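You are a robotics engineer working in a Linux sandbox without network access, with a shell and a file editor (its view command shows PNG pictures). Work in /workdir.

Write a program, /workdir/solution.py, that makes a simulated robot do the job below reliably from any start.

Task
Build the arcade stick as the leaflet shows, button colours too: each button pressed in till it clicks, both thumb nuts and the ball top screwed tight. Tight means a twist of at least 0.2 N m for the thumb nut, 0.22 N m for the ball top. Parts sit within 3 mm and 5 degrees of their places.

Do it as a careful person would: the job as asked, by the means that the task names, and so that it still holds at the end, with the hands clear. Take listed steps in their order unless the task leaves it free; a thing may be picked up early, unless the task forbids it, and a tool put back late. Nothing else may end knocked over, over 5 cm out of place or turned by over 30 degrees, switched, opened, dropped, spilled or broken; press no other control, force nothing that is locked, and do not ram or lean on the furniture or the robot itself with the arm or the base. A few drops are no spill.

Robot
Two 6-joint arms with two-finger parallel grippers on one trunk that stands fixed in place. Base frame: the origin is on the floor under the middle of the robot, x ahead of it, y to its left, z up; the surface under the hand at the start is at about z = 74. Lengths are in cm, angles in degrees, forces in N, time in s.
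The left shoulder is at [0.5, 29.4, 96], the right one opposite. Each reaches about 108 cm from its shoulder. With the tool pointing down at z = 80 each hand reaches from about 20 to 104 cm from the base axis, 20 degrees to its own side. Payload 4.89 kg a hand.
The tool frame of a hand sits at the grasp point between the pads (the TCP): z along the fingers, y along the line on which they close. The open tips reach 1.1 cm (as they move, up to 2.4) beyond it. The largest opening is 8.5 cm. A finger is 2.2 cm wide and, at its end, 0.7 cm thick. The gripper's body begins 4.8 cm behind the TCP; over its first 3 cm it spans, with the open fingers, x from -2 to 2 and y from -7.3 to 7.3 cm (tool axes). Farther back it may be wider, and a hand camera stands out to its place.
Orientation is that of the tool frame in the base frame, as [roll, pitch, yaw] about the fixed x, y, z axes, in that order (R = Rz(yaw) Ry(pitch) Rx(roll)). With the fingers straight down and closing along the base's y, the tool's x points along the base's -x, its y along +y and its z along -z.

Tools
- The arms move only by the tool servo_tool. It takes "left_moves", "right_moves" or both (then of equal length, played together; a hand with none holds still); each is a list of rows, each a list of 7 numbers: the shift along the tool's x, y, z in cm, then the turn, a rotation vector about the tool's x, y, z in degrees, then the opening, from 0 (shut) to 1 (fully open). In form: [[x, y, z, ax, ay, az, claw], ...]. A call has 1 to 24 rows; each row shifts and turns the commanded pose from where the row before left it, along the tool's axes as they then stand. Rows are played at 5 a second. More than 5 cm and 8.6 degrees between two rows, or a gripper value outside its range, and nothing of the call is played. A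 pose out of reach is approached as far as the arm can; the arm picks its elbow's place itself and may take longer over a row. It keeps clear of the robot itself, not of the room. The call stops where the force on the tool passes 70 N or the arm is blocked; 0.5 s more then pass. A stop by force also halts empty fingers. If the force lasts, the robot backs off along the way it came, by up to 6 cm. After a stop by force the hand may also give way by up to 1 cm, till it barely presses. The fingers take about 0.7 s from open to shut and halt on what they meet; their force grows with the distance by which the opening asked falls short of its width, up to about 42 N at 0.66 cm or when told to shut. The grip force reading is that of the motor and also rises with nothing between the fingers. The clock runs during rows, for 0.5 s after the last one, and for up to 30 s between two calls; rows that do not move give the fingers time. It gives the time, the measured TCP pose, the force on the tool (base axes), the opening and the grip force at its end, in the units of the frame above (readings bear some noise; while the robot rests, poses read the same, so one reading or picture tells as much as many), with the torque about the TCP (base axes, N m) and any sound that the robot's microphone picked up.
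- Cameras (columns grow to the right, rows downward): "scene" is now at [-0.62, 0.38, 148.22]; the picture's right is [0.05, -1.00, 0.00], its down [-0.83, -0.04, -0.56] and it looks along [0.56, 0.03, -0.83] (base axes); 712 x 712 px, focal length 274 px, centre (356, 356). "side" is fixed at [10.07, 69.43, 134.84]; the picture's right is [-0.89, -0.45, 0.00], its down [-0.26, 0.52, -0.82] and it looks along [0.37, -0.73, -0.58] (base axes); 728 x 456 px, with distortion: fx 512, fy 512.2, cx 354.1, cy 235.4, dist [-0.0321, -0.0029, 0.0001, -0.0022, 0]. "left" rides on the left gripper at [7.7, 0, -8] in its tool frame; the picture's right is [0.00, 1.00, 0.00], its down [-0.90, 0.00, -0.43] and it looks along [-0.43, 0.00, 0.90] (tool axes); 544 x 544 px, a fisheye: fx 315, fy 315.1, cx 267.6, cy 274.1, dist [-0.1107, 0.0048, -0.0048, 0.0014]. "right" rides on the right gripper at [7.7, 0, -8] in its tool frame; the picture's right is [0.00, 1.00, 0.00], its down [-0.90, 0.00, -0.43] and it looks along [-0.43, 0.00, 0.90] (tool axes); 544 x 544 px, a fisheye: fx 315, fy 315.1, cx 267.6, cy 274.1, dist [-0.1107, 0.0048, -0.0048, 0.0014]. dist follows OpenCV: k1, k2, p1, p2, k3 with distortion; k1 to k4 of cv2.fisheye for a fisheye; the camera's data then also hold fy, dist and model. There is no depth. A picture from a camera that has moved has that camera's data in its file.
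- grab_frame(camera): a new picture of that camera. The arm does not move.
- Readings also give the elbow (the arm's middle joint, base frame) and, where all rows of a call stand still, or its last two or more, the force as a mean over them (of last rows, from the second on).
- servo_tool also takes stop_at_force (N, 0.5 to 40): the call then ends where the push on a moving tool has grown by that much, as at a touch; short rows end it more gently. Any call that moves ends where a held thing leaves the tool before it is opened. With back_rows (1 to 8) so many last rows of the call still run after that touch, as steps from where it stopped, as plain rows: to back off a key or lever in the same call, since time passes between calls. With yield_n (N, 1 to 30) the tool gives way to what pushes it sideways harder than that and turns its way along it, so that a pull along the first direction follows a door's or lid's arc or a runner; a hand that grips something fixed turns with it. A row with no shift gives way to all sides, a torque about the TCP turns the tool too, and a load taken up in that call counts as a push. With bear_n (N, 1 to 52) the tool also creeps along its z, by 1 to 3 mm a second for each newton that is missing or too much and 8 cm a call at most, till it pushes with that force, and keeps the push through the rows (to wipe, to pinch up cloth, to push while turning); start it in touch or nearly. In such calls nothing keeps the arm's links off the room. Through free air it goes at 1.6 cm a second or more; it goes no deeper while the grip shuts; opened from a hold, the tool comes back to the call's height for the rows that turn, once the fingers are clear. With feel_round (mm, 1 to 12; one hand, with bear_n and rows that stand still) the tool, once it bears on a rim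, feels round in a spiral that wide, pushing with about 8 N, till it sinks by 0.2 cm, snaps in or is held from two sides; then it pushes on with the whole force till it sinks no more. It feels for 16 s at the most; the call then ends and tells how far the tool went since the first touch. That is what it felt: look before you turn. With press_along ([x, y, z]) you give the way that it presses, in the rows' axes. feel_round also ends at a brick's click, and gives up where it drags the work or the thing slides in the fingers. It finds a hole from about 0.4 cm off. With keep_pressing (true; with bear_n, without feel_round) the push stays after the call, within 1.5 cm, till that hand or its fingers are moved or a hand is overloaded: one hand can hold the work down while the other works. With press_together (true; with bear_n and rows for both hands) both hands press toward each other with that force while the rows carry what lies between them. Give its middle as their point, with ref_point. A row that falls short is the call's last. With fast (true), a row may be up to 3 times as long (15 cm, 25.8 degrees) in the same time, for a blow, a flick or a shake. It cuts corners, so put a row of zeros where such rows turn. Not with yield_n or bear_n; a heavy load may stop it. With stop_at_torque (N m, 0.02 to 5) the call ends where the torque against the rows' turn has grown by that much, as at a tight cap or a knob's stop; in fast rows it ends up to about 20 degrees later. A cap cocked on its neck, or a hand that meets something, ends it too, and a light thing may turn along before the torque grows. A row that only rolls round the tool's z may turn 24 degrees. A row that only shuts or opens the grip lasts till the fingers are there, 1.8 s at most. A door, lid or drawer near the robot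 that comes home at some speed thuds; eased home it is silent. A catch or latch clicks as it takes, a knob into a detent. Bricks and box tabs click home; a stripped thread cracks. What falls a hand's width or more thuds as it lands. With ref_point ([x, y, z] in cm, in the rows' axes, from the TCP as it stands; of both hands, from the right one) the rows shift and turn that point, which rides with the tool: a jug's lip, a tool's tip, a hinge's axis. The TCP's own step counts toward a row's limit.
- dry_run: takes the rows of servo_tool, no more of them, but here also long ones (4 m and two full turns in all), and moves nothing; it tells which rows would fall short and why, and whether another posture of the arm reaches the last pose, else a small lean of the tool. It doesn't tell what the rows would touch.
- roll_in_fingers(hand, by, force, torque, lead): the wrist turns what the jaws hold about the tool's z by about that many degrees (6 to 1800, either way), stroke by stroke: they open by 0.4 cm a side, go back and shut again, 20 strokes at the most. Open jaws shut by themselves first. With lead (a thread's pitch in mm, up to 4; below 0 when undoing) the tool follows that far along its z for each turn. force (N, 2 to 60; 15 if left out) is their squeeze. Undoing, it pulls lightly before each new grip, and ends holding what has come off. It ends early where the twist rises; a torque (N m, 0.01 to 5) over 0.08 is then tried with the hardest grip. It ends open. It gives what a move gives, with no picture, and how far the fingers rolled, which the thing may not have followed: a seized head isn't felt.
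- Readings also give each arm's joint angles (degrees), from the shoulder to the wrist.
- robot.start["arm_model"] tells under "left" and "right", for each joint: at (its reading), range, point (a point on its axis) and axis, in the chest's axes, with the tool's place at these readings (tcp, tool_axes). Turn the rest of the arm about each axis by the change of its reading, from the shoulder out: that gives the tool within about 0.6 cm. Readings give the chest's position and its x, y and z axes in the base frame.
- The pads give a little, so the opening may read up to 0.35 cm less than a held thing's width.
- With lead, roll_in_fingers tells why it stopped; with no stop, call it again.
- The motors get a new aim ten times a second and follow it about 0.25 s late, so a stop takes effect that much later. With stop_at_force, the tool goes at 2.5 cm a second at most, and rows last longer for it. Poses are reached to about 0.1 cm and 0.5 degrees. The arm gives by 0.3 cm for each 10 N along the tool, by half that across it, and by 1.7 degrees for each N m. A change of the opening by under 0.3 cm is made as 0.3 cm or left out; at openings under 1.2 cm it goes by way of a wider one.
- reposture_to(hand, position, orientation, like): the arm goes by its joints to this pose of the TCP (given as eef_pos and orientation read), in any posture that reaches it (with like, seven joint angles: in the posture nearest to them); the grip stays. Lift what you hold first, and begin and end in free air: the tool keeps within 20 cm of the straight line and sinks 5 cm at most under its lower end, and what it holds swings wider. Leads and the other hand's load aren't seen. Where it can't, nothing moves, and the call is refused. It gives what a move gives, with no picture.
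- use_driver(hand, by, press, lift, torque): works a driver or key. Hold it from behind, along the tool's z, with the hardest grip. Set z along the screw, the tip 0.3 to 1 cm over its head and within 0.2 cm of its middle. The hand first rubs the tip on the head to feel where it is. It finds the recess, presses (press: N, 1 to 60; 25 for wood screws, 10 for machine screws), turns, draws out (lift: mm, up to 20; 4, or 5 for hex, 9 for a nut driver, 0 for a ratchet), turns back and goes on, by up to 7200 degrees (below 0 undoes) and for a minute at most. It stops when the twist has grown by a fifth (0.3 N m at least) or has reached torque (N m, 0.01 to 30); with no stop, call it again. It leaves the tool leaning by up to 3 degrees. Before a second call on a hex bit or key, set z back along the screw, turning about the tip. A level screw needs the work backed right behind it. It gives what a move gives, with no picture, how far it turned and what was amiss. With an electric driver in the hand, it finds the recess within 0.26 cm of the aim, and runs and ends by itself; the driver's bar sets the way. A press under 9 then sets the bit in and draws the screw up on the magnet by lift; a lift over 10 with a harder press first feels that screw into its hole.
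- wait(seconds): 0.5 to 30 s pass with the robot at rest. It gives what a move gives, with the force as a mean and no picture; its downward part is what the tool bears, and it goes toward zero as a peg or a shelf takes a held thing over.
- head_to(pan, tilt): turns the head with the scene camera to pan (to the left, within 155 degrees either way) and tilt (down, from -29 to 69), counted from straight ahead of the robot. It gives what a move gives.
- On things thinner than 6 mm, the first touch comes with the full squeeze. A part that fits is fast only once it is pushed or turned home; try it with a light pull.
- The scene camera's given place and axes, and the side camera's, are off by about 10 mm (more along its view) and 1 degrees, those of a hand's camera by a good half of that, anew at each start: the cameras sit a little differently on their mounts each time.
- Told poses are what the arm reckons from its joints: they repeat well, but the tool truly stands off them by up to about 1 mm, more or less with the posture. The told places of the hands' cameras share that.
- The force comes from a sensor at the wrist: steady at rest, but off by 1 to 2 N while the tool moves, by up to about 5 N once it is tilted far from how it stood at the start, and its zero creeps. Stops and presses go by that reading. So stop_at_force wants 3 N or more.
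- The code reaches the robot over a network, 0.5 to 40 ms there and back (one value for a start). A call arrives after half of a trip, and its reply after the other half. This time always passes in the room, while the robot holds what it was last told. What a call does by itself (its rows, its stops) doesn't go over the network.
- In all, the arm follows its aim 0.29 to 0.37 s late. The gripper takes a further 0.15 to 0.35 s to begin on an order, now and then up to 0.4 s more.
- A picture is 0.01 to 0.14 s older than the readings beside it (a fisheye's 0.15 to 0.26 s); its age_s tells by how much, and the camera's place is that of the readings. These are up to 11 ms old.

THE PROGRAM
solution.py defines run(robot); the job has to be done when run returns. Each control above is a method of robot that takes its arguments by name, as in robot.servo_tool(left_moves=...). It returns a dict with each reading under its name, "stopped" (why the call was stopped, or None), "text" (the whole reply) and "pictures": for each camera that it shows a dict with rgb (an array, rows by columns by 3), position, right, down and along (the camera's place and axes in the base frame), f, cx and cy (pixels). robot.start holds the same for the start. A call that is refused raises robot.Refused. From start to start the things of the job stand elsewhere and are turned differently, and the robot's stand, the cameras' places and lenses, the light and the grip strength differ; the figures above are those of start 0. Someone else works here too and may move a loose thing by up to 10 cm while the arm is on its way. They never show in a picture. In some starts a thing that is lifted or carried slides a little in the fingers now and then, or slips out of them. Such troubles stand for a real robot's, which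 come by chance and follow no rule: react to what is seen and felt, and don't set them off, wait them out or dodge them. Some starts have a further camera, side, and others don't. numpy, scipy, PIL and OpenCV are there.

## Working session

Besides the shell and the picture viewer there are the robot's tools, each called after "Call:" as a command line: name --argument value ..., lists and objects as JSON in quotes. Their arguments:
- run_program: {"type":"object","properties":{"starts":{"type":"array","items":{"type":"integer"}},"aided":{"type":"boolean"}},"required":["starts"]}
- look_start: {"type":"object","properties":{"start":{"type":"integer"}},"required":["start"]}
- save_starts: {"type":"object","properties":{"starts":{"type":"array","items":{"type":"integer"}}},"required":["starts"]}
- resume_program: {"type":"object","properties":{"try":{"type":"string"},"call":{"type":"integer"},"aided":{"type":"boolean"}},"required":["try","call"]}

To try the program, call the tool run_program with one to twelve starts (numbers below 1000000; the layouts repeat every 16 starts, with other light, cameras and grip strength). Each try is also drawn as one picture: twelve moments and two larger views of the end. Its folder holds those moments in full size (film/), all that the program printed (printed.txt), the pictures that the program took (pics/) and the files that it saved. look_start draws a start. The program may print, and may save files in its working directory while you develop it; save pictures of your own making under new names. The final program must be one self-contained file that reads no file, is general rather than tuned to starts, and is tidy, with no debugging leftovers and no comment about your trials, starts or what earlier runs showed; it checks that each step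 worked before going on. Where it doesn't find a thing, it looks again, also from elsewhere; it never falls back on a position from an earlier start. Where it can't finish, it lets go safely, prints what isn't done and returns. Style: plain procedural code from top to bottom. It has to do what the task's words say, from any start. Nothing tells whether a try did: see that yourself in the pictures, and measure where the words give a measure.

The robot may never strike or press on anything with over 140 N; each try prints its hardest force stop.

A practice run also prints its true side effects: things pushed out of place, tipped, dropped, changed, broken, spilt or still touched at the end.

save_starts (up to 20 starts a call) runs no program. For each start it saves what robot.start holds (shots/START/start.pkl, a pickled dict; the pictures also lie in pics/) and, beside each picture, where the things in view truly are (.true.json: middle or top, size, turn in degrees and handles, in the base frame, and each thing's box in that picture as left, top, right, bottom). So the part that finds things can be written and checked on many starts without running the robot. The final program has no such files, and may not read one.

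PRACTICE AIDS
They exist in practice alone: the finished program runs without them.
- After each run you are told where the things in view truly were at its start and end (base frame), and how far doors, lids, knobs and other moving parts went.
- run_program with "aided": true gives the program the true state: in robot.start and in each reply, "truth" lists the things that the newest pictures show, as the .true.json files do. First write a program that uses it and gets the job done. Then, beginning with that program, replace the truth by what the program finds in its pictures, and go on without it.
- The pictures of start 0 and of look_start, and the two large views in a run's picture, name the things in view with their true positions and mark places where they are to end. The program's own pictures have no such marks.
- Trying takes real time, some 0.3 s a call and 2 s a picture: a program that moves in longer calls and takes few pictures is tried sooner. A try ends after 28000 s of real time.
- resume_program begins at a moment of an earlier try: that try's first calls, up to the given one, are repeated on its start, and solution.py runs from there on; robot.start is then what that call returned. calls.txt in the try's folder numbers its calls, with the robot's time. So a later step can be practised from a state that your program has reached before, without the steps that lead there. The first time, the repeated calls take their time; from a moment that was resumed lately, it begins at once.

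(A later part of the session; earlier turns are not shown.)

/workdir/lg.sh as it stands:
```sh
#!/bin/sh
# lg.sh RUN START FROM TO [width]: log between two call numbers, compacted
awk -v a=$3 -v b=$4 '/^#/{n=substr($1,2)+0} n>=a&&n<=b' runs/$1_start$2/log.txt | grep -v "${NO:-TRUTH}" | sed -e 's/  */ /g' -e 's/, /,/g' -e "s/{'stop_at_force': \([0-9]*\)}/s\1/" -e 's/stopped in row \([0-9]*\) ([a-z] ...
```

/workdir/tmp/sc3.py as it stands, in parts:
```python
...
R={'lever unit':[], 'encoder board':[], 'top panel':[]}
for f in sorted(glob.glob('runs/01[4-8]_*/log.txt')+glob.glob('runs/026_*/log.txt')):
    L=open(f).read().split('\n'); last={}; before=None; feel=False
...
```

```bash
cd /workdir; NO=XX ./lg.sh 027 130 108 134 330 | grep -v "pic \|dry " | sed -e "s/'press_along': \[[^]]*\]//" | cut -c1-260; echo; NO=XX ./lg.sh 027 128 40 56 330 | grep -v "pic \|dry " | sed -e "s/'press_along': \[[^]]*\]//" | cut -c1-260
```

```text
#108 147 L move<release<mount_in_case [55.99,5.84,86.56] y-89 Tz -0.02 g 4.6 0.0 
#109 148 L move<mount_in_case [55.98,5.84,87.08] y-90 Tz -0.02 g 8.51 0.1 
 = fit_flat <see_case case [55.92,9.89,79.29] rv[-0.0,-0.0,-90.0] sup 0.58 n112 d[0.05,-0.06,0.02]
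 = fit_flat <mount_in_case encoder board [55.95,5.88,75.91] rv[0.7,0.4,-90.2] sup 0.86 n172 d[0.02,-0.01,-0.03]
#110 STEP mount_panel []
 = find_fallen <mount_panel top panel None
#111 151 L move<travel<mount_panel [56.55,7.96,86.78] y-169 g 8.51 0.0 
 = fit_flat <see_case case [55.85,9.93,79.28] rv[-0.0,-0.0,-90.0] sup 0.69 n135 d[-0.02,-0.02,0.01]
#114 154 L move<travel<find_in_view [53.41,36.12,86.53] y-79 g 8.51 0.0 
 = find_flat <find_in_view top panel [51.4,35.42,76.79] rv[0.0,0.1,0.1] sup 1.00 n398
#116 156 L move<travel<grasp [53.43,36.09,85.56] y-79 Tz 0.02 g 7.0 0.1 
#117 160 L feel_down<grasp<mount_panel s5 [53.38,36.11,77.88] y-79 g 7.0 0.0 
#118 162 L set_gap<grasp<mount_panel [53.4,36.12,77.92] y-79 F [-0.1,-0.9,3.3] Tz -0.14 g 4.93 21.8 
 TRUTH top panel [51.4,35.4,76.6] y2 t0; thumb nut [32.9,-6.3,75.0] y35 t38
#119 164 L move<mount_panel [53.37,36.11,80.91] y-79 Tz -0.02 g 4.88 20.1 
 TRUTH top panel [51.4,35.3,79.5] y4 t0
 = find_flat <see_held_flat top panel [51.35,35.21,79.71] rv[0.0,-0.2,4.0] sup 0.99 n292
#121 169 L move<travel<carry [56.66,7.85,85.83] y-173 g 4.88 19.7 
 TRUTH top panel [56.0,9.9,84.5] y-90 t0
 = find_flat <see_held_flat top panel [55.85,9.78,84.63] rv[-0.1,-0.0,-90.0] sup 0.91 n277
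#123 170 L move<mount_panel [56.65,8.03,83.28] y-173 F [0.8,-0.7,-2.0] g 4.88 20.1 
 TRUTH top panel [56.0,10.1,81.9] y-90 t0
 = find_flat <see_held_flat top panel [55.88,9.98,82.09] rv[-0.1,0.0,-90.0] sup 0.98 n296
#125 172 L move<mount_panel [56.56,7.93,82.7] y-173 Tz 0.02 g 4.88 20.3 
 TRUTH top panel [55.9,9.9,81.3] y-90 t0
#126 173 L feel_down<insert<mount_panel s3 [56.62,7.92,82.14] y-173 Tz 0.03 g 4.88 20.0 TOUCH5
 TRUTH top panel [55.9,9.9,80.8] y-90 t0
#127 174 L press<insert<mount_panel {'bear_n': 8,} [56.61,7.92,81.44] y-173 Tz 0.02 g 4.88 20.4 
 TRUTH top panel [55.9,9.9,80.1] y-90 t0
#128 192 L press<insert<mount_panel {'bear_n': 8,,'feel_round': 2} [56.66,7.97,80.71] [179.3,0.2,-174.5] F [6.2,-1.7,1.9] Tz 1.49 g 4.84 20.0 the left tool went since the first touch: [0.0,0.04,-0.15]
 TRUTH lever unit [55.4,17.5,79.3] y90 t0; top panel [56.0,10.0,79.5] y-91 t0; thumb nut [32.9,-6.3,75.0] y35 t37; ball top [34.5,-20.1,76.3] y-110 t152
 = insert <mount_panel 79.52 goal 79.37 enough 79.92
#129 193 L press<mount_panel {'bear_n': 8,} [56.65,7.97,80.7] [179.4,0.2,-174.6] F [5.2,-1.6,7.5] Tz 1.94 g 4.84 20.1 
 = find_flat <see_held_flat top panel [55.89,9.92,79.68] rv[-0.0,0.1,-90.5] sup 0.98 n289
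#131 195 L set_gap<release<mount_panel [56.53,8.02,80.3] [179.4,0.3,-176.4] F [3.4,0.4,-2.1] Tz 1.0 g 6.84 0.1 
 TRUTH encoder board [55.8,6.0,76.4] y-91 t0; lever unit [55.5,17.5,79.3] y89 t0; top panel [55.9,10.0,79.5] y-92 t0
#132 196 L move<release<mount_panel [56.41,7.86,86.58] [179.3,0.2,-178.0] g 6.8 0.1 
 TRUTH top panel [55.9,9.9,80.9] y-96 t6
#133 197 L move<release<mount_panel [56.67,7.97,86.57] y-173 g 6.8 0.1 
#134 202 L move<travel<park [47.98,56.02,104.57] y-180 g 8.51 0.1 
#134 STEP take_over []

 = fit_flat <fetch_flat lever unit [34.75,13.29,77.75] rv[1.4,0.2,175.5] sup 0.94 n202 d[-0.06,-0.02,0.09]
 = choose_grip <fetch_flat [34.75,13.29,78.39] rv[7.1,179.9,0.0] gap 6.7 room 2.39 cost 0.0
#42 48 L move<travel<grasp [34.77,13.32,85.6] y175 g 6.72 0.1 
#43 51 L feel_down<grasp<fetch_flat s5 [34.79,13.26,78.44] y175 g 6.72 0.1 
#44 53 L set_gap<grasp<fetch_flat [34.78,13.27,78.44] y175 g 5.28 24.7 
#45 57 L move<travel<carry [55.58,12.46,81.39] y-179 F [-0.6,0.6,-2.6] g 5.28 24.8 
 TRUTH lever unit [55.4,12.5,81.6] y0 t0
 = fit_flat <see_case case [56.17,5.05,79.34] rv[0.0,-0.0,-89.5] sup 0.53 n56 d[0.09,0.05,0.01]
 = fit_held <see_held_flat [55.62,12.51,80.74] rv[0.1,0.1,-179.1] sup 0.94 n89 d[0.07,0.03,0.04]
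#47 58 L move<mount_in_case [55.55,12.47,81.13] y-179 F [0.2,0.5,-2.3] g 5.28 24.9 
 TRUTH lever unit [55.4,12.5,81.3] y0 t0
 = fit_flat <see_case case [56.15,5.06,79.34] rv[0.0,0.0,-89.5] sup 0.55 n57 d[0.07,0.06,0.01]
 = fit_held <see_held_flat [55.6,12.53,80.46] rv[-0.1,0.0,-179.7] sup 0.94 n89 d[0.01,0.02,-0.02]
#49 60 L move<mount_in_case [55.51,12.54,80.26] y-179 F [-1.0,0.6,-3.2] g 5.28 24.8 
 TRUTH lever unit [55.3,12.6,80.4] y0 t0
#50 61 L feel_down<insert<mount_in_case s3 [55.52,12.55,80.06] y-179 F [-0.8,0.1,-2.0] g 5.28 24.8 TOUCH4
 TRUTH lever unit [55.3,12.6,80.2] y0 t0
#51 62 L press<insert<mount_in_case {'bear_n': 8,} [55.6,12.54,79.95] y-179 F [1.1,0.8,5.8] Tz -0.02 g 5.28 24.2 
 TRUTH lever unit [55.5,12.6,80.2] y0 t2
#52 72 L press<insert<mount_in_case {'bear_n': 8,,'feel_round': 2.5} [55.77,12.58,79.46] y179 g 5.28 24.6 the left tool went since the first touch: [0.15,0.04,-0.48] | stopped in row 3 (left hand): it sank and bears again,or is held from two sides; th
 TRUTH lever unit [55.8,12.6,79.8] y0 t10
!!!! lever unit: the lever unit did not go in
#53 77 L move<travel<carry [34.77,13.54,79.87] y174 F [-1.0,0.1,-2.1] g 5.28 25.1 
 TRUTH lever unit [34.8,13.6,80.2] y-5 t10
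#54 79 L feel_down<put_down<recover s3 [34.72,13.51,78.69] y174 g 5.28 24.7 TOUCH8
 TRUTH lever unit [34.7,13.5,79.0] y-5 t10
#55 80 L set_gap<release<put_down [34.72,13.51,78.69] y174 g 6.72 0.0 
 TRUTH lever unit [33.8,13.5,78.6] y-7 t0
#56 82 L move<release<put_down [34.71,13.52,86.65] y174 g 6.72 0.0 
#56 STEP mount_in_case ['lever unit']
```

```bash
cd /workdir; grep -H "feel_round" runs/027_*/log.txt runs/026_*/log.txt | sed -e "s/'press_along': \[[^]]*\]//" -e 's/runs\///' -e 's/\/log.txt//' -e 's/  */ /g' -e 's/press<insert<//' -e 's/the [a-z]* tool went since the first touch//' | cut -c1-220; echo; grep -H "set_gap<grasp<mount_panel" -A1 runs/027_*/log.txt | sed -e 's/runs\///' -e 's/\/log.txt//' -e 's/  */ /g' | cut -c1-170 | grep -v "^--"
```

```text
027_start122:#116 171/269 L mount_panel {'bear_n': 8, , 'feel_round': 2} [46.69, 7.95, 80.68] [179.9, 0.2, -172.6] F [0.9, 0.8, 0.2] Tz -0.2 g 4.89 43.5 : [-0.04, -0.09, -0.17] | stopped in row 3 (left hand): it sank and
027_start122:#728 1380/1860 R mount_sleeve {'bear_n': 6, , 'feel_round': 2} [45.44, 17.49, 83.55] [178.2, 0.5, 179.7] F [0.7, 0.0, 0.3] Tz 0.01 g 1.27 43.9 : [0.1, -0.11, -3.18] | stopped in row 3 (right hand): it sank a
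027_start122:#757 1440/1987 R mount_washer {'bear_n': 4, , 'feel_round': 1.5} [45.47, 17.46, 81.98] [-180.0, 0.0, -179.6] F [1.3, 1.9, 2.8] Tz 0.0 g 3.73 43.2 : [0.02, -0.1, 0.0]
027_start125:#124 171/262 L mount_panel {'bear_n': 8, , 'feel_round': 2} [46.53, 8.24, 80.59] [-179.8, 0.4, -174.7] F [3.9, -8.4, 0.7] Tz 0.22 g 4.88 26.9 : [-0.14, 0.26, -0.14]
027_start125:#214 467/748 R screw_on {'bear_n': 6, , 'feel_round': 2} [51.97, -0.82, 83.1] [-179.9, 0.2, 178.1] F [-0.3, 0.2, 1.8] Tz 0.02 g 2.55 29.2 : [0.07, -0.12, -0.43] | stopped in row 3 (right hand): it sank and b
027_start128:#52 72/115 L mount_in_case {'bear_n': 8, , 'feel_round': 2.5} [55.77, 12.58, 79.46] [-179.5, -0.2, 179.9] F [0.4, -0.6, -0.7] Tz -0.01 g 5.28 24.6 : [0.15, 0.04, -0.48] | stopped in row 3 (left hand): it san
027_start128:#210 463/705 R screw_on {'bear_n': 6, , 'feel_round': 2} [62.14, -5.79, 83.12] [-179.5, -0.3, 179.6] F [0.2, 0.3, 0.4] Tz 0.03 g 2.48 25.4 : [-0.02, 0.0, -0.41] | stopped in row 3 (right hand): it sank and b
027_start130:#128 192/316 L mount_panel {'bear_n': 8, , 'feel_round': 2} [56.66, 7.97, 80.71] [179.3, 0.2, -174.5] F [6.2, -1.7, 1.9] Tz 1.49 g 4.84 20.0 : [0.0, 0.04, -0.15]
027_start132:#585 1203/1631 R mount_washer {'bear_n': 4, , 'feel_round': 1.5} [55.4, 12.37, 81.97] [-180.0, 0.1, -179.6] F [1.9, 0.2, 2.5] Tz -0.01 g 3.8 43.8 : [-0.08, -0.07, 0.0]
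027_start133:#100 144/236 L mount_panel {'bear_n': 8, , 'feel_round': 2} [66.6, 8.0, 80.7] [-179.6, -0.2, -175.0] F [-7.4, -9.8, 5.8] Tz 1.39 g 4.85 29.2 : [-0.03, -0.02, -0.13]
027_start135:#184 420/624 R screw_on {'bear_n': 6, , 'feel_round': 2} [52.35, -0.84, 83.13] [-180.0, -0.6, 178.6] F [-0.2, -0.1, 0.3] Tz -0.02 g 2.48 44.6 : [0.11, -0.01, -0.39] | stopped in row 3 (right hand): it sank a
027_start136:#865 1560/2104 R mount_washer {'bear_n': 4, , 'feel_round': 1.5} [45.15, 17.45, 81.98] [180.0, 0.0, -179.9] F [1.9, 0.5, 3.8] Tz 0.0 g 3.71 38.0 : [-0.15, -0.07, -0.01] | hardest press of base, trunk or arm 
027_start137:#49 77/125 L mount_in_case {'bear_n': 8, , 'feel_round': 2.5} [50.63, 12.55, 79.15] [-179.9, -0.4, 177.2] F [0.6, -2.6, 7.4] Tz 1.18 g 5.32 39.7 : [0.21, 0.01, 0.0]
027_start139:#181 424/661 R screw_on {'bear_n': 6, , 'feel_round': 2} [62.2, -0.83, 83.09] [180.0, 0.2, 179.2] F [0.5, -0.4, 0.9] Tz -0.02 g 2.48 37.6 : [0.2, 0.02, -0.4] | stopped in row 3 (right hand): it sank and bear
026_start121:#49 76/113 L mount_in_case {'bear_n': 8, , 'feel_round': 2.5} [50.62, 12.5, 78.99] [179.8, 0.8, 178.3] F [8.3, -9.1, 5.3] Tz 0.94 g 5.28 22.0 : [0.05, 0.02, -0.18]
026_start121:#96 148/222 L mount_panel {'bear_n': 8, , 'feel_round': 2} [51.62, 3.08, 80.83] [179.5, 0.4, -173.4] F [1.1, -0.6, 0.3] Tz -0.05 g 4.88 18.7 : [-0.09, 0.16, -0.04] | stopped in row 3 (left hand): it sank and
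026_start121:#179 427/643 R screw_on {'bear_n': 6, , 'feel_round': 2} [57.08, -5.76, 82.93] [179.9, 0.3, -179.6] F [0.0, -0.6, 0.0] Tz 0.01 g 2.6 21.6 : [0.12, -0.11, -0.41] | stopped in row 3 (right hand): it sank and b
026_start122:#894 1476/2096 R mount_washer {'bear_n': 4, , 'feel_round': 1.5} [45.32, 17.52, 82.03] [179.1, 0.0, 179.2] F [0.5, 0.8, 0.5] Tz 0.01 g 3.73 43.7 : [-0.06, -0.1, -2.1] | stopped in row 3 (right hand): it sank
026_start124:#49 66/90 L mount_in_case {'bear_n': 8, , 'feel_round': 2.5} [55.48, 17.52, 78.96] [-179.8, 0.3, -179.8] F [0.5, -0.7, 0.7] Tz -0.04 g 5.28 20.5 : [0.02, 0.09, -0.01] | stopped in row 3 (left hand): it sank 
026_start124:#204 488/673 R screw_on {'bear_n': 6, , 'feel_round': 2} [62.2, -0.84, 83.12] [-179.7, -0.1, 179.8] F [1.1, 0.4, 1.0] Tz -0.01 g 2.55 20.5 : [0.12, 0.03, -0.4] | stopped in row 3 (right hand): it sank and be
026_start125:#637 1264/1761 R mount_sleeve {'bear_n': 6, , 'feel_round': 2} [45.49, 17.64, 83.53] [-180.0, 0.2, 178.1] F [-0.3, -3.2, 7.4] Tz -0.01 g 1.27 29.0 : [-0.1, 0.08, -0.01]
026_start125:#665 1322/1910 R mount_washer {'bear_n': 4, , 'feel_round': 1.5} [45.44, 17.59, 82.01] [180.0, 0.0, -179.7] F [-0.3, -0.1, 3.7] Tz -0.02 g 3.73 29.1 : [-0.17, -0.04, 0.0]
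026_start125:#700 1389/2042 R screw_on {'bear_n': 6, , 'feel_round': 2} [45.55, 17.41, 86.16] [178.3, 0.2, -179.9] F [0.7, 1.7, 5.4] Tz -0.03 g 3.35 28.6 : [-0.03, -0.04, -0.39]
026_start126:#71 107/140 L mount_in_case {'bear_n': 8, , 'feel_round': 2.5} [50.75, 17.55, 79.2] [-179.5, -3.2, 178.9] F [1.8, -8.7, 6.1] Tz 0.39 g 5.27 38.4 : [0.08, 0.1, 0.01]
026_start127:#52 78/115 L mount_in_case {'bear_n': 8, , 'feel_round': 2.5} [55.33, 17.6, 79.29] [-179.6, -0.5, -179.8] F [-2.5, -6.5, 3.1] Tz 0.29 g 5.28 37.6 : [-0.03, 0.11, -0.02]
026_start128:#75 98/130 L mount_in_case {'bear_n': 8, , 'feel_round': 2.5} [56.0, -0.51, 78.34] [178.6, 1.6, 90.0] F [0.1, -0.8, 0.5] Tz 0.02 g 3.6 24.8 : [-0.08, -0.29, -0.7] | stopped in row 3 (left hand): it sank and 
026_start128:#103 137/184 L mount_in_case {'bear_n': 8, , 'feel_round': 2.5} [56.01, 1.12, 78.28] [179.3, 1.5, 89.2] F [-0.5, 0.3, -0.1] Tz 0.0 g 3.6 24.8 : [-0.03, -0.24, -0.7] | stopped in row 3 (left hand): it sank an
026_start128:#131 174/240 L mount_in_case {'bear_n': 8, , 'feel_round': 2.5} [56.04, 1.13, 78.26] [179.6, 1.2, 88.8] F [-0.2, -0.2, 0.4] Tz 0.01 g 3.6 24.7 : [-0.05, -0.27, -0.69] | stopped in row 3 (left hand): it sank 
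026_start128:#159 215/301 L mount_in_case {'bear_n': 8, , 'feel_round': 2.5} [56.05, 1.13, 78.13] [179.5, 1.5, 90.0] F [-0.2, 0.1, 0.2] Tz 0.0 g 3.6 24.5 : [-0.06, -0.36, -0.69] | stopped in row 3 (left hand): it sank an
026_start128:#187 253/356 L mount_in_case {'bear_n': 8, , 'feel_round': 2.5} [56.01, 1.06, 78.31] [179.7, 0.4, 90.0] F [0.4, 0.4, 0.2] Tz 0.04 g 3.6 24.4 : [-0.08, -0.31, -0.7] | stopped in row 3 (left hand): it sank and
026_start128:#214 289/409 L mount_in_case {'bear_n': 8, , 'feel_round': 2.5} [56.08, 1.13, 78.28] [178.9, 2.0, 89.5] F [-0.5, 1.1, 0.8] Tz -0.01 g 3.6 24.3 : [0.01, -0.24, -0.69] | stopped in row 3 (left hand): it sank a
026_start131:#176 405/584 R screw_on {'bear_n': 6, , 'feel_round': 2} [52.35, -5.82, 83.16] [-179.8, 0.0, 179.0] F [-0.3, -0.3, 0.8] Tz 0.03 g 2.59 34.2 : [0.11, 0.05, -0.4] | stopped in row 3 (right hand): it sank and b

027_start122:#106 146/210 L set_gap<grasp<mount_panel [43.48, 36.11, 77.94] [-179.6, 0.2, -79.5] F [1.1, 0.1, 3.6] Tz 0.0 g 4.89 42.7 
027_start122- TRUTH top panel [41.5, 35.3, 76.6] y4 t0
027_start125:#114 142/193 L set_gap<grasp<mount_panel [43.54, 36.36, 77.85] [-179.9, 0.0, -79.8] F [1.1, 0.2, 1.0] Tz 0.0 g 4.88 26.3 
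027_start125- TRUTH top panel [41.6, 35.5, 76.6] y4 t0
027_start128:#113 160/233 L set_gap<grasp<mount_panel [53.75, 31.17, 78.04] [-179.8, -0.3, -79.2] F [0.0, 0.4, -0.7] Tz -0.02 g 4.88 24.4 
027_start128- TRUTH top panel [51.7, 30.3, 76.6] y4 t0
027_start130:#118 162/239 L set_gap<grasp<mount_panel [53.4, 36.12, 77.92] [180.0, 0.0, -79.6] F [-0.1, -0.9, 3.3] Tz -0.14 g 4.93 21.8 
027_start130- TRUTH top panel [51.4, 35.4, 76.6] y2 t0; thumb nut [32.9, -6.3, 75.0] y35 t38
027_start132:#86 109/155 L set_gap<grasp<mount_panel [53.52, 31.11, 78.06] [180.0, 0.1, -79.8] F [0.9, 0.2, 0.5] Tz -0.03 g 4.88 41.8 
027_start132- TRUTH top panel [51.6, 30.3, 76.6] y4 t0
027_start133:#90 114/163 L set_gap<grasp<mount_panel [63.5, 36.13, 77.92] [179.8, 0.1, -79.5] F [-0.7, 0.8, 4.7] Tz -0.19 g 4.88 28.7 
027_start133- TRUTH top panel [61.6, 35.3, 76.6] y4 t0
027_start134:#84 112/160 L set_gap<grasp<mount_panel [53.56, 36.21, 77.92] [-179.7, -0.3, -79.8] F [1.3, 0.2, 0.0] Tz 0.06 g 4.88 26.0 
027_start134- TRUTH top panel [51.6, 35.4, 76.6] y3 t0
027_start135:#87 117/166 L set_gap<grasp<mount_panel [43.63, 36.22, 77.97] [-179.8, -0.2, -79.6] F [0.0, 0.1, 0.4] Tz 0.01 g 4.84 43.7 
027_start135- TRUTH top panel [41.7, 35.4, 76.6] y4 t0
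027_start136:#124 164/227 L set_gap<grasp<mount_panel [43.28, 36.19, 77.86] [-179.9, 0.2, -80.0] F [0.2, -0.3, 0.6] Tz 0.02 g 4.87 38.5 
027_start136- TRUTH top panel [41.4, 35.4, 76.6] y4 t0; yellow [22.5, 7.2, 75.7] y95 t18; green [57.5, -15.4, 75.7] y166 t18
027_start137:#86 130/188 L set_gap<grasp<mount_panel [48.52, 31.22, 77.97] [-179.9, 0.0, -79.6] F [0.8, 0.1, 0.0] Tz 0.01 g 4.88 39.3 
027_start137- TRUTH top panel [46.6, 30.4, 76.6] y4 t0
027_start138:#107 141/192 L set_gap<grasp<mount_panel [43.49, 36.09, 78.05] [179.8, -0.2, -79.4] F [1.1, -0.2, -0.6] Tz 0.01 g 4.87 27.7 
027_start138- TRUTH top panel [41.6, 35.3, 76.6] y4 t0
027_start139:#84 115/170 L set_gap<grasp<mount_panel [53.46, 36.01, 77.95] [180.0, 0.3, -80.5] F [0.7, 0.2, 0.2] Tz 0.03 g 4.87 36.0 
027_start139- TRUTH top panel [51.5, 35.3, 76.6] y3 t0
```

```bash
cd /workdir; NO=XX ./lg.sh 027 136 690 830 400 | grep "recognise\|choose_grip\|TRUTH.*sleeve\|!!!!\|set_gap<grasp\|work_spot <\|feel_down<put" | sed -e 's/TRUTH.*\(shaft sleeve [^;]*\).*/      T \1/' | cut -c1-200
```

```text
 = work_spot <stand_up (array([28.51566293,18.19683422,74.57195676]),np.float64(-90.54521206579386))
       T shaft sleeve [28.5,18.3,77.0] y-1 t90
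#696 1322 R feel_down<put_down<stand_up s3 [28.48,18.32,77.08] y-90 g 1.29 38.9 TOUCH11
       T shaft sleeve [28.5,18.3,75.2] y-1 t90
 = recognise <find_round want black near [28.3 17.8]: black sleeve [28.45,18.29,75.14] rv[-67.1,67.2,70.5] sup 0.90 n140 tilt 87 1.9s
#704 dry reaches<choose_grip<stand_up right hand would fall short: row 2,3,4 (row 2: the arm would meet the other arm; short by 0.4 cm and 34.0 degrees; no clear post
#705 dry reaches<choose_grip<stand_up right hand would fall short: row 2,3,4 (row 2: the arm would meet the other arm; short by 0.4 cm and 34.0 degrees; no clear post
 = choose_grip <stand_up [28.45,18.29,77.12] rv[127.1,-127.4,-0.0] gap 2.7 room 2.36 cost 1.1
#709 1340 R set_gap<grasp<stand_up [28.44,18.33,77.04] y-90 g 1.29 39.1 
       T shaft sleeve [28.4,18.3,75.2] y0 t90
 = work_spot <stand_up (array([28.51566293,18.19683422,74.57195676]),np.float64(-90.54521206579386))
       T shaft sleeve [28.5,18.2,76.7] y0 t90
#716 1345 R feel_down<put_down<stand_up s3 [28.49,18.21,77.02] y-90 g 1.29 39.1 TOUCH10
       T shaft sleeve [28.5,18.2,75.2] y0 t90
       T shaft sleeve [28.5,18.2,75.2] y-1 t90
 = recognise <find_round want black near [28.3 17.7]: black sleeve [28.45,18.13,75.24] rv[-67.2,67.5,70.4] sup 0.90 n140 tilt 87 1.3s
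#724 dry reaches<choose_grip<stand_up right hand would fall short: row 2,3,4 (row 2: the arm would meet the other arm; short by 0.4 cm and 33.0 degrees; no clear post
#725 dry reaches<choose_grip<stand_up right hand would fall short: row 2,3,4 (row 2: the arm would meet the other arm; short by 0.4 cm and 33.0 degrees; no clear post
 = choose_grip <stand_up [28.45,18.13,77.12] rv[127.1,-127.5,-0.0] gap 2.7 room 2.35 cost 1.1
#729 1362 R set_gap<grasp<stand_up [28.41,18.16,77.19] y-90 g 1.29 39.4 
       T shaft sleeve [28.4,18.2,75.3] y0 t90
 = work_spot <stand_up (array([28.51566293,18.19683422,74.57195676]),np.float64(-90.54521206579386))
       T shaft sleeve [28.5,18.2,76.7] y-1 t90
#736 1368 R feel_down<put_down<stand_up s3 [28.51,18.17,77.14] y-90 g 1.29 38.5 TOUCH10
 = recognise <find_round want black near [28.4 17.8]: black sleeve [28.49,18.18,75.13] rv[-67.2,67.4,70.4] sup 0.89 n139 tilt 87 1.2s
#744 dry reaches<choose_grip<stand_up right hand would fall short: row 2,3,4 (row 2: the arm would meet the other arm; short by 0.4 cm and 32.0 degrees; another postu
#745 dry reaches<choose_grip<stand_up right hand would fall short: row 2,3,4 (row 2: the arm would meet the other arm; short by 0.4 cm and 32.0 degrees; another postu
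 = choose_grip <stand_up [28.49,18.18,77.12] rv[127.1,-127.5,-0.0] gap 2.7 room 2.32 cost 1.1
#749 1384 R set_gap<grasp<stand_up [28.47,18.18,77.06] y-90 g 1.29 39.2 
 = work_spot <stand_up (array([28.51566293,18.19683422,74.57195676]),np.float64(-90.54521206579386)) 1.0s
       T shaft sleeve [28.4,18.2,76.6] y-1 t90
#756 1390 R feel_down<put_down<stand_up s3 [28.46,18.26,77.08] y-90 Tz -0.02 g 1.29 39.0 TOUCH10
       T shaft sleeve [28.5,18.3,75.2] y0 t90
 = recognise <find_round want black near [28.3 17.9]: black sleeve [28.42,18.25,75.21] rv[-66.9,66.9,70.8] sup 0.90 n140 tilt 87 2.0s
#764 dry reaches<choose_grip<stand_up right hand would fall short: row 2,3,4 (row 2: the arm would meet the other arm; short by 0.4 cm and 34.0 degrees; no clear post
#765 dry reaches<choose_grip<stand_up right hand would fall short: row 2,3,4 (row 2: the arm would meet the other arm; short by 0.4 cm and 34.0 degrees; no clear post
 = choose_grip <stand_up [28.42,18.25,77.12] rv[127.2,-127.3,-0.0] gap 2.7 room 2.38 cost 1.1
#769 1408 R set_gap<grasp<stand_up [28.43,18.28,77.17] y-90 g 1.29 38.8 
 = work_spot <stand_up (array([28.51566293,18.19683422,74.57195676]),np.float64(-90.54521206579386)) 1.0s
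       T shaft sleeve [28.5,18.2,76.8] y-1 t90
#776 1413 R feel_down<put_down<stand_up s3 [28.53,18.22,77.15] y-90 g 1.29 38.9 TOUCH10
!!!! shaft sleeve: the sleeve would not stand up
 = recognise <find_round want black near [28.2 17.1]: black sleeve [28.49,18.15,75.23] rv[-68.6,69.6,68.7] sup 0.88 n136 tilt 90 2.0s
#789 dry reaches<choose_grip<stand_up right hand would fall short: row 3,4,5 (row 3: the arm would meet the other arm; short by 0.2 cm and 33.0 degrees; another postu
#790 dry reaches<choose_grip<stand_up right hand would fall short: row 3,4,5 (row 3: the arm would meet the other arm; short by 0.2 cm and 33.0 degrees; another postu
 = choose_grip <stand_up [28.49,18.15,77.12] rv[126.4,-128.2,-0.0] gap 2.7 room 2.31 cost 1.2
#794 1436 R set_gap<grasp<stand_up [28.53,18.2,77.27] y-90 g 1.29 38.8 
 = work_spot <stand_up (array([28.50952373,18.18379994,74.57559369]),np.float64(-90.47359086927192)) 1.1s
#801 1442 R feel_down<put_down<stand_up s3 [28.53,18.18,77.27] y-90 g 1.29 38.5 TOUCH10
       T shaft sleeve [28.6,18.2,75.2] y-1 t90
 = recognise <find_round want black near [28.2 17.2]: black sleeve [28.53,18.19,75.24] rv[69.9,69.2,-69.6] sup 0.86 n133 tilt 90 1.6s
 = choose_grip <stand_up [28.52,17.2,77.35] rv[-109.8,110.9,29.4] gap 2.7 room 1.32 cost 0.4
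#812 1459 R set_gap<grasp<stand_up [28.47,17.24,77.36] [-180.0,30.0,-90.4] g 1.29 38.7 
 = work_spot <stand_up (array([28.50952373,18.18379994,74.57559369]),np.float64(-90.47359086927192)) 1.2s
       T shaft sleeve [28.4,16.6,80.1] y-93 t125
       T shaft sleeve [28.5,16.3,80.1] y-122 t121
       T shaft sleeve [28.5,18.3,77.9] y-108 t179
#821 1472 R feel_down<put_down<stand_up s3 [28.53,16.2,78.88] [179.3,-60.4,90.2] F [-1.3,-1.1,-2.3] Tz -0.1 g 1.29 38.1 the right forearm leant on something,up to 80 N | hardest press of base,trunk or
       T shaft sleeve [28.6,18.4,77.9] y-108 t179
       T shaft sleeve [28.6,18.4,76.2] y-107 t180
 = recognise <find_round want black near [28.3 18.3]: black sleeve [28.56,18.41,76.09] rv[-0.0,0.0,-0.0] sup 0.72 n87 tilt 0 1.9s
 = choose_grip <fetch_round [28.56,18.41,78.9] rv[90.0,-155.9,-0.0] gap 2.7 room 3.24 cost 0.0
```

```bash
cd /workdir; f(){ NO=XX ./lg.sh $1 $2 $3 $4 600 | grep "recognise\|choose_grip\|TRUTH.*$5\|!!!!\|<grasp\|work_spot <\|feel_down<put" | grep -v "move<travel" | sed -e "s/TRUTH.*\($5 [^;]*\).*/      T \1/" | cut -c1-200; echo; }; f 027 122 196 275 "thumb nut"; f 027 138 200 240 "thumb nut"; f 027 122 592 612 green; f 027 125 365 385 red; f 027 134 205 225 xx; f 027 136 60 85 "encoder board"
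```

```text
#196 dry reaches<choose_grip<stand_up right hand would fall short: row 2 (row 2: the arm would meet the robot's body; short by 0.6 cm and 0.0 degrees; no clear posture 
#197 dry reaches<choose_grip<stand_up right hand would fall short: row 2 (row 2: the arm would meet the robot's body; short by 3.3 cm and 0.0 degrees; no clear posture 
#198 dry reaches<choose_grip<stand_up right hand would fall short: row 2 (row 2: the arm would meet the robot's body; short by 1.8 cm and 0.0 degrees; no clear posture 
#199 dry reaches<choose_grip<stand_up right hand would fall short: row 2 (row 2: the arm would meet the robot's body; short by 3.1 cm and 0.0 degrees; no clear posture 
#200 dry reaches<choose_grip<stand_up right hand would fall short: row 2 (row 2: the arm would meet the robot's body; short by 3.2 cm and 0.0 degrees; no clear posture 
#201 dry reaches<choose_grip<stand_up right hand would fall short: row 4 (row 4: the arm would meet the robot's body; short by 3.2 cm and 0.0 degrees; no clear posture 
 = choose_grip <stand_up [21.86,-4.91,77.44] rv[-41.8,155.9,2.5] gap 4.0 room 0.10 cost 0.6 1.3s
#204 455 R feel_down<grasp<stand_up s5 [21.92,-4.95,77.52] [-177.0,18.6,-149.6] g 3.97 0.0 
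#205 457 R set_gap<grasp<stand_up [21.87,-5.0,77.93] [-176.9,19.0,-149.6] F [-2.9,-3.3,11.6] Tz -0.06 g 0.0 33.9 
       T thumb nut [22.6,-3.9,75.0] y-154 t23
!!!! thumb nut: the fingers did not shut on the thumb nut
       T thumb nut [22.5,-3.9,74.9] y-148 t24
 = recognise <find_round want yellow near [22.1 -4.1]: yellow thumb nut [22.46,-3.88,74.91] rv[4.3,-18.3,0.1] sup 0.67 n123 tilt 19 1.7s
#213 dry reaches<choose_grip<stand_up right hand would fall short: row 2 (row 2: the arm would meet the robot's body; short by 3.5 cm and 0.0 degrees; no clear posture 
#214 dry reaches<choose_grip<stand_up right hand would fall short: row 2 (row 2: the arm would meet the robot's body; short by 2.3 cm and 0.0 degrees; no clear posture 
#215 dry reaches<choose_grip<stand_up right hand would fall short: row 4 (row 4: the arm would meet the robot's body; short by 3.5 cm and 0.0 degrees; no clear posture 
#216 dry reaches<choose_grip<stand_up right hand would fall short: row 2 (row 2: the arm would meet the robot's body; short by 3.5 cm and 0.0 degrees; no clear posture 
#217 dry reaches<choose_grip<stand_up right hand would fall short: row 4 (row 4: the arm would meet the robot's body; short by 2.3 cm and 0.0 degrees; no clear posture 
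#218 dry reaches<choose_grip<stand_up right hand would fall short: row 3 (row 3: the arm would meet the robot's body; short by 1.2 cm and 0.0 degrees; no clear posture 
#219 dry reaches<choose_grip<stand_up right hand would fall short: row 4 (row 4: the arm would meet the robot's body; short by 1.2 cm and 0.0 degrees; no clear posture 
#220 dry reaches<choose_grip<stand_up right hand would fall short: row 2 (row 2: the arm would meet the robot's body; short by 3.5 cm and 0.0 degrees; no clear posture 
#221 dry reaches<choose_grip<stand_up right hand would fall short: row 5 (row 5: the arm would meet the robot's body; short by 3.5 cm and 0.0 degrees; no clear posture 
#222 dry reaches<choose_grip<stand_up right hand would fall short: row 2 (row 2: the arm would meet the robot's body; short by 2.3 cm and 0.0 degrees; no clear posture 
#223 dry reaches<choose_grip<stand_up right hand would fall short: row 4 (row 4: the arm would meet the robot's body; short by 3.5 cm and 0.0 degrees; no clear posture 
#224 dry reaches<choose_grip<stand_up right hand would fall short: row 4 (row 4: the arm would meet the robot's body; short by 2.3 cm and 0.0 degrees; no clear posture 
#225 dry reaches<choose_grip<stand_up right hand would fall short: row 2 (row 2: the arm would meet the robot's body; short by 3.5 cm and 0.0 degrees; no clear posture 
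#226 dry reaches<choose_grip<stand_up right hand would fall short: row 3 (row 3: the arm would meet the robot's body; short by 1.2 cm and 0.0 degrees; no clear posture 
#227 dry reaches<choose_grip<stand_up right hand would fall short: row 4 (row 4: the arm would meet the robot's body; short by 1.2 cm and 0.0 degrees; no clear posture 
#228 dry reaches<choose_grip<stand_up right hand would fall short: row 4 (row 4: the arm would meet the robot's body; short by 0.6 cm and 0.0 degrees; no clear posture 
#229 dry reaches<choose_grip<stand_up right hand would fall short: row 2 (row 2: the arm would meet the robot's body; short by 3.4 cm and 0.0 degrees; no clear posture 
#230 dry reaches<choose_grip<stand_up right hand would fall short: row 5 (row 5: the arm would meet the robot's body; short by 3.5 cm and 0.0 degrees; no clear posture 
 = choose_grip <stand_up [22.37,-4.37,77.66] rv[-43.0,-172.7,-20.9] gap 4.0 room 0.26 cost 1.2 1.5s
#233 476 R feel_down<grasp<stand_up s5 [22.43,-4.4,77.63] [166.9,-4.1,152.6] Tz 0.04 g 4.0 0.1 
#234 478 R set_gap<grasp<stand_up [22.48,-4.4,77.8] [166.9,-4.0,152.6] g 0.0 33.9 stopped in row 1 (right hand): the held thing left the tool; the commanded pose is now the measured one
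       T thumb nut [21.8,-4.6,74.7] y-155 t1
!!!! thumb nut: the fingers did not shut on the thumb nut
       T thumb nut [21.5,-5.0,74.8] y-156 t7
       T thumb nut [21.5,-5.0,74.7] y-156 t0
 = recognise <find_round want yellow near [20.8 -5.4]: yellow thumb nut [21.43,-4.98,74.6] rv[-0.0,0.0,0.0] sup 0.83 n154 tilt 0 2.2s
#243 dry reaches<choose_grip<stand_up right hand would fall short: row 2 (row 2: the arm would meet the robot's body; short by 3.6 cm and 0.0 degrees; no clear posture 
#244 dry reaches<choose_grip<stand_up right hand would fall short: row 2 (row 2: the arm would meet the robot's body; short by 3.6 cm and 0.0 degrees; no clear posture 
#245 dry reaches<choose_grip<stand_up right hand would fall short: row 2 (row 2: the arm would meet the robot's body; short by 3.6 cm and 0.0 degrees; no clear posture 
#246 dry reaches<choose_grip<stand_up right hand would fall short: row 4 (row 4: the arm would meet the robot's body; short by 3.7 cm and 0.0 degrees; no clear posture 
#247 dry reaches<choose_grip<stand_up right hand would fall short: row 4 (row 4: the arm would meet the robot's body; short by 3.6 cm and 0.0 degrees; no clear posture 
#248 dry reaches<choose_grip<stand_up right hand would fall short: row 5 (row 5: the arm would meet the robot's body; short by 3.6 cm and 0.0 degrees; no clear posture 
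#249 dry reaches<choose_grip<stand_up right hand would fall short: row 2 (row 2: the arm would meet the robot's body; short by 3.1 cm and 0.0 degrees; no clear posture 
#250 dry reaches<choose_grip<stand_up right hand would fall short: row 2 (row 2: the arm would meet the robot's body; short by 3.6 cm and 0.0 degrees; no clear posture 
#251 dry reaches<choose_grip<stand_up right hand would fall short: row 2 (row 2: the arm would meet the robot's body; short by 3.6 cm and 0.0 degrees; no clear posture 
#252 dry reaches<choose_grip<stand_up right hand would fall short: row 4 (row 4: the arm would meet the robot's body; short by 3.1 cm and 0.0 degrees; no clear posture 
#253 dry reaches<choose_grip<stand_up right hand would fall short: row 2 (row 2: the arm would meet the robot's body; short by 3.6 cm and 0.0 degrees; no clear posture 
#254 dry reaches<choose_grip<stand_up right hand would fall short: row 4 (row 4: the arm would meet the robot's body; short by 3.7 cm and 0.0 degrees; no clear posture 
#255 dry reaches<choose_grip<stand_up right hand would fall short: row 4 (row 4: the arm would meet the robot's body; short by 3.6 cm and 0.0 degrees; no clear posture 
#256 dry reaches<choose_grip<stand_up right hand would fall short: row 5 (row 5: the arm would meet the robot's body; short by 3.6 cm and 0.0 degrees; no clear posture 
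#257 dry reaches<choose_grip<stand_up right hand would fall short: row 2 (row 2: the arm would meet the robot's body; short by 3.1 cm and 0.0 degrees; no clear posture 
#258 dry reaches<choose_grip<stand_up right hand would fall short: row 4 (row 4: the arm would meet the robot's body; short by 3.1 cm and 0.0 degrees; no clear posture 
#259 dry reaches<choose_grip<stand_up right hand would fall short: row 2 (row 2: the arm would meet the robot's body; short by 3.9 cm and 0.0 degrees; no clear posture 
#260 dry reaches<choose_grip<stand_up right hand would fall short: row 5 (row 5: the arm would meet the robot's body; short by 3.5 cm and 0.0 degrees; no clear posture 
#261 dry reaches<choose_grip<stand_up right hand would fall short: row 5 (row 5: the arm would meet the robot's body; short by 3.9 cm and 0.0 degrees; no clear posture 
#262 dry reaches<choose_grip<stand_up right hand would fall short: row 4 (row 4: the arm would meet the robot's body; short by 3.1 cm and 0.0 degrees; no clear posture 
 = choose_grip <stand_up [21.76,-5.54,77.3] rv[-82.0,-142.0,-13.0] gap 4.0 room 0.53 cost 1.1 1.7s
#265 500 R feel_down<grasp<stand_up s5 [21.76,-5.55,77.17] [-179.9,-18.0,120.1] g 3.92 0.0 
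#266 501 R set_gap<grasp<stand_up [21.76,-5.55,77.22] [-179.9,-18.1,120.2] F [0.6,-0.9,2.5] g 2.57 43.6 
 = work_spot <stand_up (array([29.95524812,18.04485799,74.61083114]),np.float64(89.77710176863727)) 3.1s
       T thumb nut [29.2,16.0,80.7] y-20 t4

#200 dry reaches<choose_grip<stand_up right hand would fall short: row 3 (row 3: the arm would meet the robot's body; short by 1.2 cm and 0.0 degrees; no clear posture 
#201 dry reaches<choose_grip<stand_up right hand would fall short: row 4 (row 4: the arm would meet the robot's body; short by 1.2 cm and 0.0 degrees; no clear posture 
#202 dry reaches<choose_grip<stand_up right hand would fall short: row 2 (row 2: the arm would meet the robot's body; short by 2.4 cm and 0.0 degrees; no clear posture 
#203 dry reaches<choose_grip<stand_up right hand would fall short: row 4 (row 4: the arm would meet the robot's body; short by 2.4 cm and 0.0 degrees; no clear posture 
#204 dry reaches<choose_grip<stand_up right hand would fall short: row 2 (row 2: the arm would meet the robot's body; short by 3.6 cm and 0.0 degrees; no clear posture 
#205 dry reaches<choose_grip<stand_up right hand would fall short: row 2 (row 2: the arm would meet the robot's body; short by 2.4 cm and 0.0 degrees; no clear posture 
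#206 dry reaches<choose_grip<stand_up right hand would fall short: row 4 (row 4: the arm would meet the robot's body; short by 3.6 cm and 0.0 degrees; no clear posture 
#207 dry reaches<choose_grip<stand_up right hand would fall short: row 4 (row 4: the arm would meet the robot's body; short by 2.4 cm and 0.0 degrees; no clear posture 
 = choose_grip <stand_up [22.42,-5.19,77.65] rv[-43.5,-173.3,-18.4] gap 4.0 room 0.49 cost 1.1 1.4s
#210 433 R feel_down<grasp<stand_up s5 [22.41,-5.3,77.74] [168.9,-3.2,152.4] Tz -0.02 g 3.92 0.2 
#211 435 R set_gap<grasp<stand_up [22.44,-5.35,77.8] [168.8,-3.0,152.4] F [0.5,-1.3,3.0] Tz -0.03 g 0.0 23.1 
       T thumb nut [22.0,-5.5,74.7] y-133 t4
!!!! thumb nut: the fingers did not shut on the thumb nut
       T thumb nut [21.8,-5.8,74.7] y-134 t3
       T thumb nut [21.7,-5.8,74.7] y-134 t0
 = recognise <find_round want yellow near [21.5 -5.9]: yellow thumb nut [21.72,-5.79,74.68] rv[-0.0,0.0,0.0] sup 0.84 n157 tilt 0 2.4s
#220 dry reaches<choose_grip<stand_up right hand would fall short: row 2 (row 2: the arm would meet the robot's body; short by 3.5 cm and 0.0 degrees; no clear posture 
#221 dry reaches<choose_grip<stand_up right hand would fall short: row 2 (row 2: the arm would meet the robot's body; short by 3.5 cm and 0.0 degrees; no clear posture 
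#222 dry reaches<choose_grip<stand_up right hand would fall short: row 2 (row 2: the arm would meet the robot's body; short by 0.5 cm and 0.0 degrees; no clear posture 
#223 dry reaches<choose_grip<stand_up right hand would fall short: row 4 (row 4: the arm would meet the robot's body; short by 0.4 cm and 0.0 degrees; no clear posture 
#224 dry reaches<choose_grip<stand_up right hand would fall short: row 4 (row 4: the arm would meet the robot's body; short by 3.5 cm and 0.0 degrees; no clear posture 
#225 dry reaches<choose_grip<stand_up right hand would fall short: row 4 (row 4: the arm would meet the robot's body; short by 3.5 cm and 0.0 degrees; no clear posture 
#226 dry reaches<choose_grip<stand_up right hand would fall short: row 2 (row 2: the arm would meet the robot's body; short by 3.5 cm and 0.0 degrees; no clear posture 
#227 dry reaches<choose_grip<stand_up right hand would fall short: row 2 (row 2: the arm would meet the robot's body; short by 0.5 cm and 0.0 degrees; no clear posture 
#228 dry reaches<choose_grip<stand_up right hand would fall short: row 4 (row 4: the arm would meet the robot's body; short by 0.4 cm and 0.0 degrees; no clear posture 
#229 dry reaches<choose_grip<stand_up right hand would fall short: row 4 (row 4: the arm would meet the robot's body; short by 3.5 cm and 0.0 degrees; no clear posture 
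#230 dry reaches<choose_grip<stand_up right hand would fall short: row 2 (row 2: the arm would meet the robot's body; short by 3.5 cm and 0.0 degrees; no clear posture 
#231 dry reaches<choose_grip<stand_up right hand would fall short: row 2 (row 2: the arm would meet the robot's body; short by 3.5 cm and 0.0 degrees; no clear posture 
 = choose_grip <stand_up [21.72,-5.79,77.13] rv[166.3,-68.9,-0.0] gap 4.0 room 0.26 cost 0.3 1.8s
#234 454 R feel_down<grasp<stand_up s5 [21.73,-5.77,77.17] y-45 g 3.92 0.1 
#235 456 R set_gap<grasp<stand_up [21.73,-5.77,77.17] y-45 g 2.6 30.7 

 = recognise <find_round want green near [ 52.9 -14.9]: green button [52.81,-14.94,76.0] rv[-0.0,-0.0,0.0] sup 0.73 n148 tilt 0 1.2s
 = choose_grip <fetch_round [52.81,-14.94,78.41] rv[31.3,-177.3,-0.0] gap 4.8 room 5.29 cost 0.0
#600 1177 R feel_down<grasp<fetch_round s5 [52.86,-14.95,78.45] y-160 Tz 0.02 g 4.81 0.0 
       T green [51.8,-9.1,76.0] y-117 t0
#601 1178 R set_gap<grasp<fetch_round [52.85,-14.95,78.45] y-160 Tz 0.02 g 0.0 35.7 
!!!! green button: the fingers did not shut on the button
 = recognise <find_round want green near [ 52.8 -14.9]: None 1.2s

 = recognise <find_round want red near [25.1 -8. ]: red button [25.12,-8.1,75.96] rv[-0.0,0.0,0.0] sup 0.45 n92 tilt 0
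 = choose_grip <fetch_round [25.12,-8.1,78.44] rv[61.6,-169.1,-0.0] gap 4.8 room 2.28 cost 0.0
#372 863 R feel_down<grasp<fetch_round s5 [25.08,-8.07,78.47] y-140 g 4.85 0.2 
       T red [29.4,-2.0,76.0] y-12 t0
#373 864 R set_gap<grasp<fetch_round [25.08,-8.07,78.47] y-140 g 0.0 20.5 
!!!! red button: the fingers did not shut on the button
 = recognise <find_round want red near [25.1 -8.1]: None
 = recognise <find_round want red near [29.5 -1.8]: red button [29.48,-2.08,76.01] rv[0.0,0.0,-0.0] sup 0.47 n97 tilt 0 1.2s
 = choose_grip <fetch_round [29.48,-2.08,78.44] rv[15.7,-179.3,-0.0] gap 4.8 room 0.73 cost 0.0

 = recognise <find_round want white near [44.9 -9.4]: white small button [44.66,-9.47,75.82] rv[-0.0,-0.0,-0.0] sup 0.71 n121 tilt 0 2.1s
 = choose_grip <fetch_round [44.66,-9.47,78.32] rv[46.6,-173.9,-0.0] gap 4.2 room 0.81 cost 0.0 1.2s
#212 615 R feel_down<grasp<fetch_round s5 [44.64,-9.41,78.43] y-149 Tz 0.04 g 4.12 0.1 
#213 616 R set_gap<grasp<fetch_round [44.64,-9.41,78.43] y-149 Tz 0.03 g 0.0 15.2 
!!!! white button: the fingers did not shut on the small button
 = recognise <find_round want white near [44.7 -9.5]: None 2.2s
 = recognise <find_round want white near [42.6 -2.6]: white small button [42.3,-2.66,75.82] rv[-0.0,-0.0,-0.0] sup 0.67 n114 tilt 0 2.3s
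 = choose_grip <fetch_round [42.3,-2.66,78.32] rv[46.6,-173.9,-0.0] gap 4.2 room 1.55 cost 0.0 1.7s

 = choose_grip <fetch_flat [30.14,7.13,77.06] rv[120.1,134.1,0.0] gap 5.0 room 0.93 cost 0.0
#69 80 L feel_down<grasp<fetch_flat s5 [30.22,7.12,77.11] y96 g 5.0 0.0 
       T encoder board [34.1,16.1,75.2] y88 t0
#70 82 L set_gap<grasp<fetch_flat [30.22,7.12,77.11] y96 g 0.0 29.0 
!!!! encoder board: the fingers did not shut on the encoder board
 = choose_grip <fetch_flat [34.46,16.07,76.9] rv[2.7,180.0,0.0] gap 6.9 room 1.26 cost 1.0
#85 102 L feel_down<grasp<fetch_flat s5 [34.46,16.07,76.94] y178 g 6.89 0.1 
```

```bash
cd /workdir; grep -H "leant" runs/0[12]*/log.txt | sed -e 's/runs\///' -e 's/\/log.txt//' -e 's/  */ /g' | cut -c1-330 | tail -20; NO=XX ./lg.sh 027 136 812 824 500 | grep -v "dry\|TRUTH"
```

```text
027_start136:#820 1471/1915 R move<travel<carry [28.51, 16.11, 78.8] [179.6, -60.3, 89.8] F [-1.0, -0.9, -2.1] Tz -0.05 g 1.29 39.2 the right forearm leant on something, up to 37 N | hardest press of base, trunk or arm so far: 37 N
027_start136:#821 1472/1918 R feel_down<put_down<stand_up {'stop_at_force': 3} [28.53, 16.2, 78.88] [179.3, -60.4, 90.2] F [-1.3, -1.1, -2.3] Tz -0.1 g 1.29 38.1 the right forearm leant on something, up to 80 N | hardest press of base, trunk or arm so far: 78 N | stops so far: 1 | stopped in row 3 (right hand): the arm was block
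027_start136:#822 1473/1921 R set_gap<release<put_down [28.52, 16.22, 78.89] [179.0, -60.4, 90.4] F [-1.5, -1.1, -2.1] Tz -0.11 g 2.69 0.1 the right forearm leant on something, up to 26 N | hardest press of base, trunk or arm so far: 78 N | stops so far: 1
027_start136:#823 1474/1923 R move<release<put_down [28.51, 16.09, 86.49] [179.2, -60.4, 90.2] F [-1.5, -1.1, -2.0] Tz -0.13 g 2.69 0.0 the right forearm leant on something, up to 25 N | hardest press of base, trunk or arm so far: 78 N | stops so far: 1
#812 1459 R set_gap<grasp<stand_up [28.47,17.24,77.36] [-180.0,30.0,-90.4] g 1.29 38.7 
 = work_spot <stand_up (array([28.50952373,18.18379994,74.57559369]),np.float64(-90.47359086927192)) 1.2s
#818 1466 R move<travel<carry [28.51,16.22,82.39] [177.7,-4.4,118.4] g 1.29 39.0 
#819 1468 R move<travel<carry [28.54,16.03,82.38] y89 g 1.29 38.7 
#820 1471 R move<travel<carry [28.51,16.11,78.8] [179.6,-60.3,89.8] F [-1.0,-0.9,-2.1] Tz -0.05 g 1.29 39.2 the right forearm leant on something,up to 37 N | hardest press of base,trunk or arm so far: 37 N
#821 1472 R feel_down<put_down<stand_up s3 [28.53,16.2,78.88] [179.3,-60.4,90.2] F [-1.3,-1.1,-2.3] Tz -0.1 g 1.29 38.1 the right forearm leant on something,up to 80 N | hardest press of base,trunk or arm so far: 78 N | stops so far: 1 | stopped in row 3 (right hand): the arm was blocked (forearm on something outside); the commanded pose is now the measured one
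#822 1473 R set_gap<release<put_down [28.52,16.22,78.89] [179.0,-60.4,90.4] F [-1.5,-1.1,-2.1] Tz -0.11 g 2.69 0.1 the right forearm leant on something,up to 26 N | hardest press of base,trunk or arm so far: 78 N | stops so far: 1
#823 1474 R move<release<put_down [28.51,16.09,86.49] [179.2,-60.4,90.2] F [-1.5,-1.1,-2.0] Tz -0.13 g 2.69 0.0 the right forearm leant on something,up to 25 N | hardest press of base,trunk or arm so far: 78 N | stops so far: 1
```

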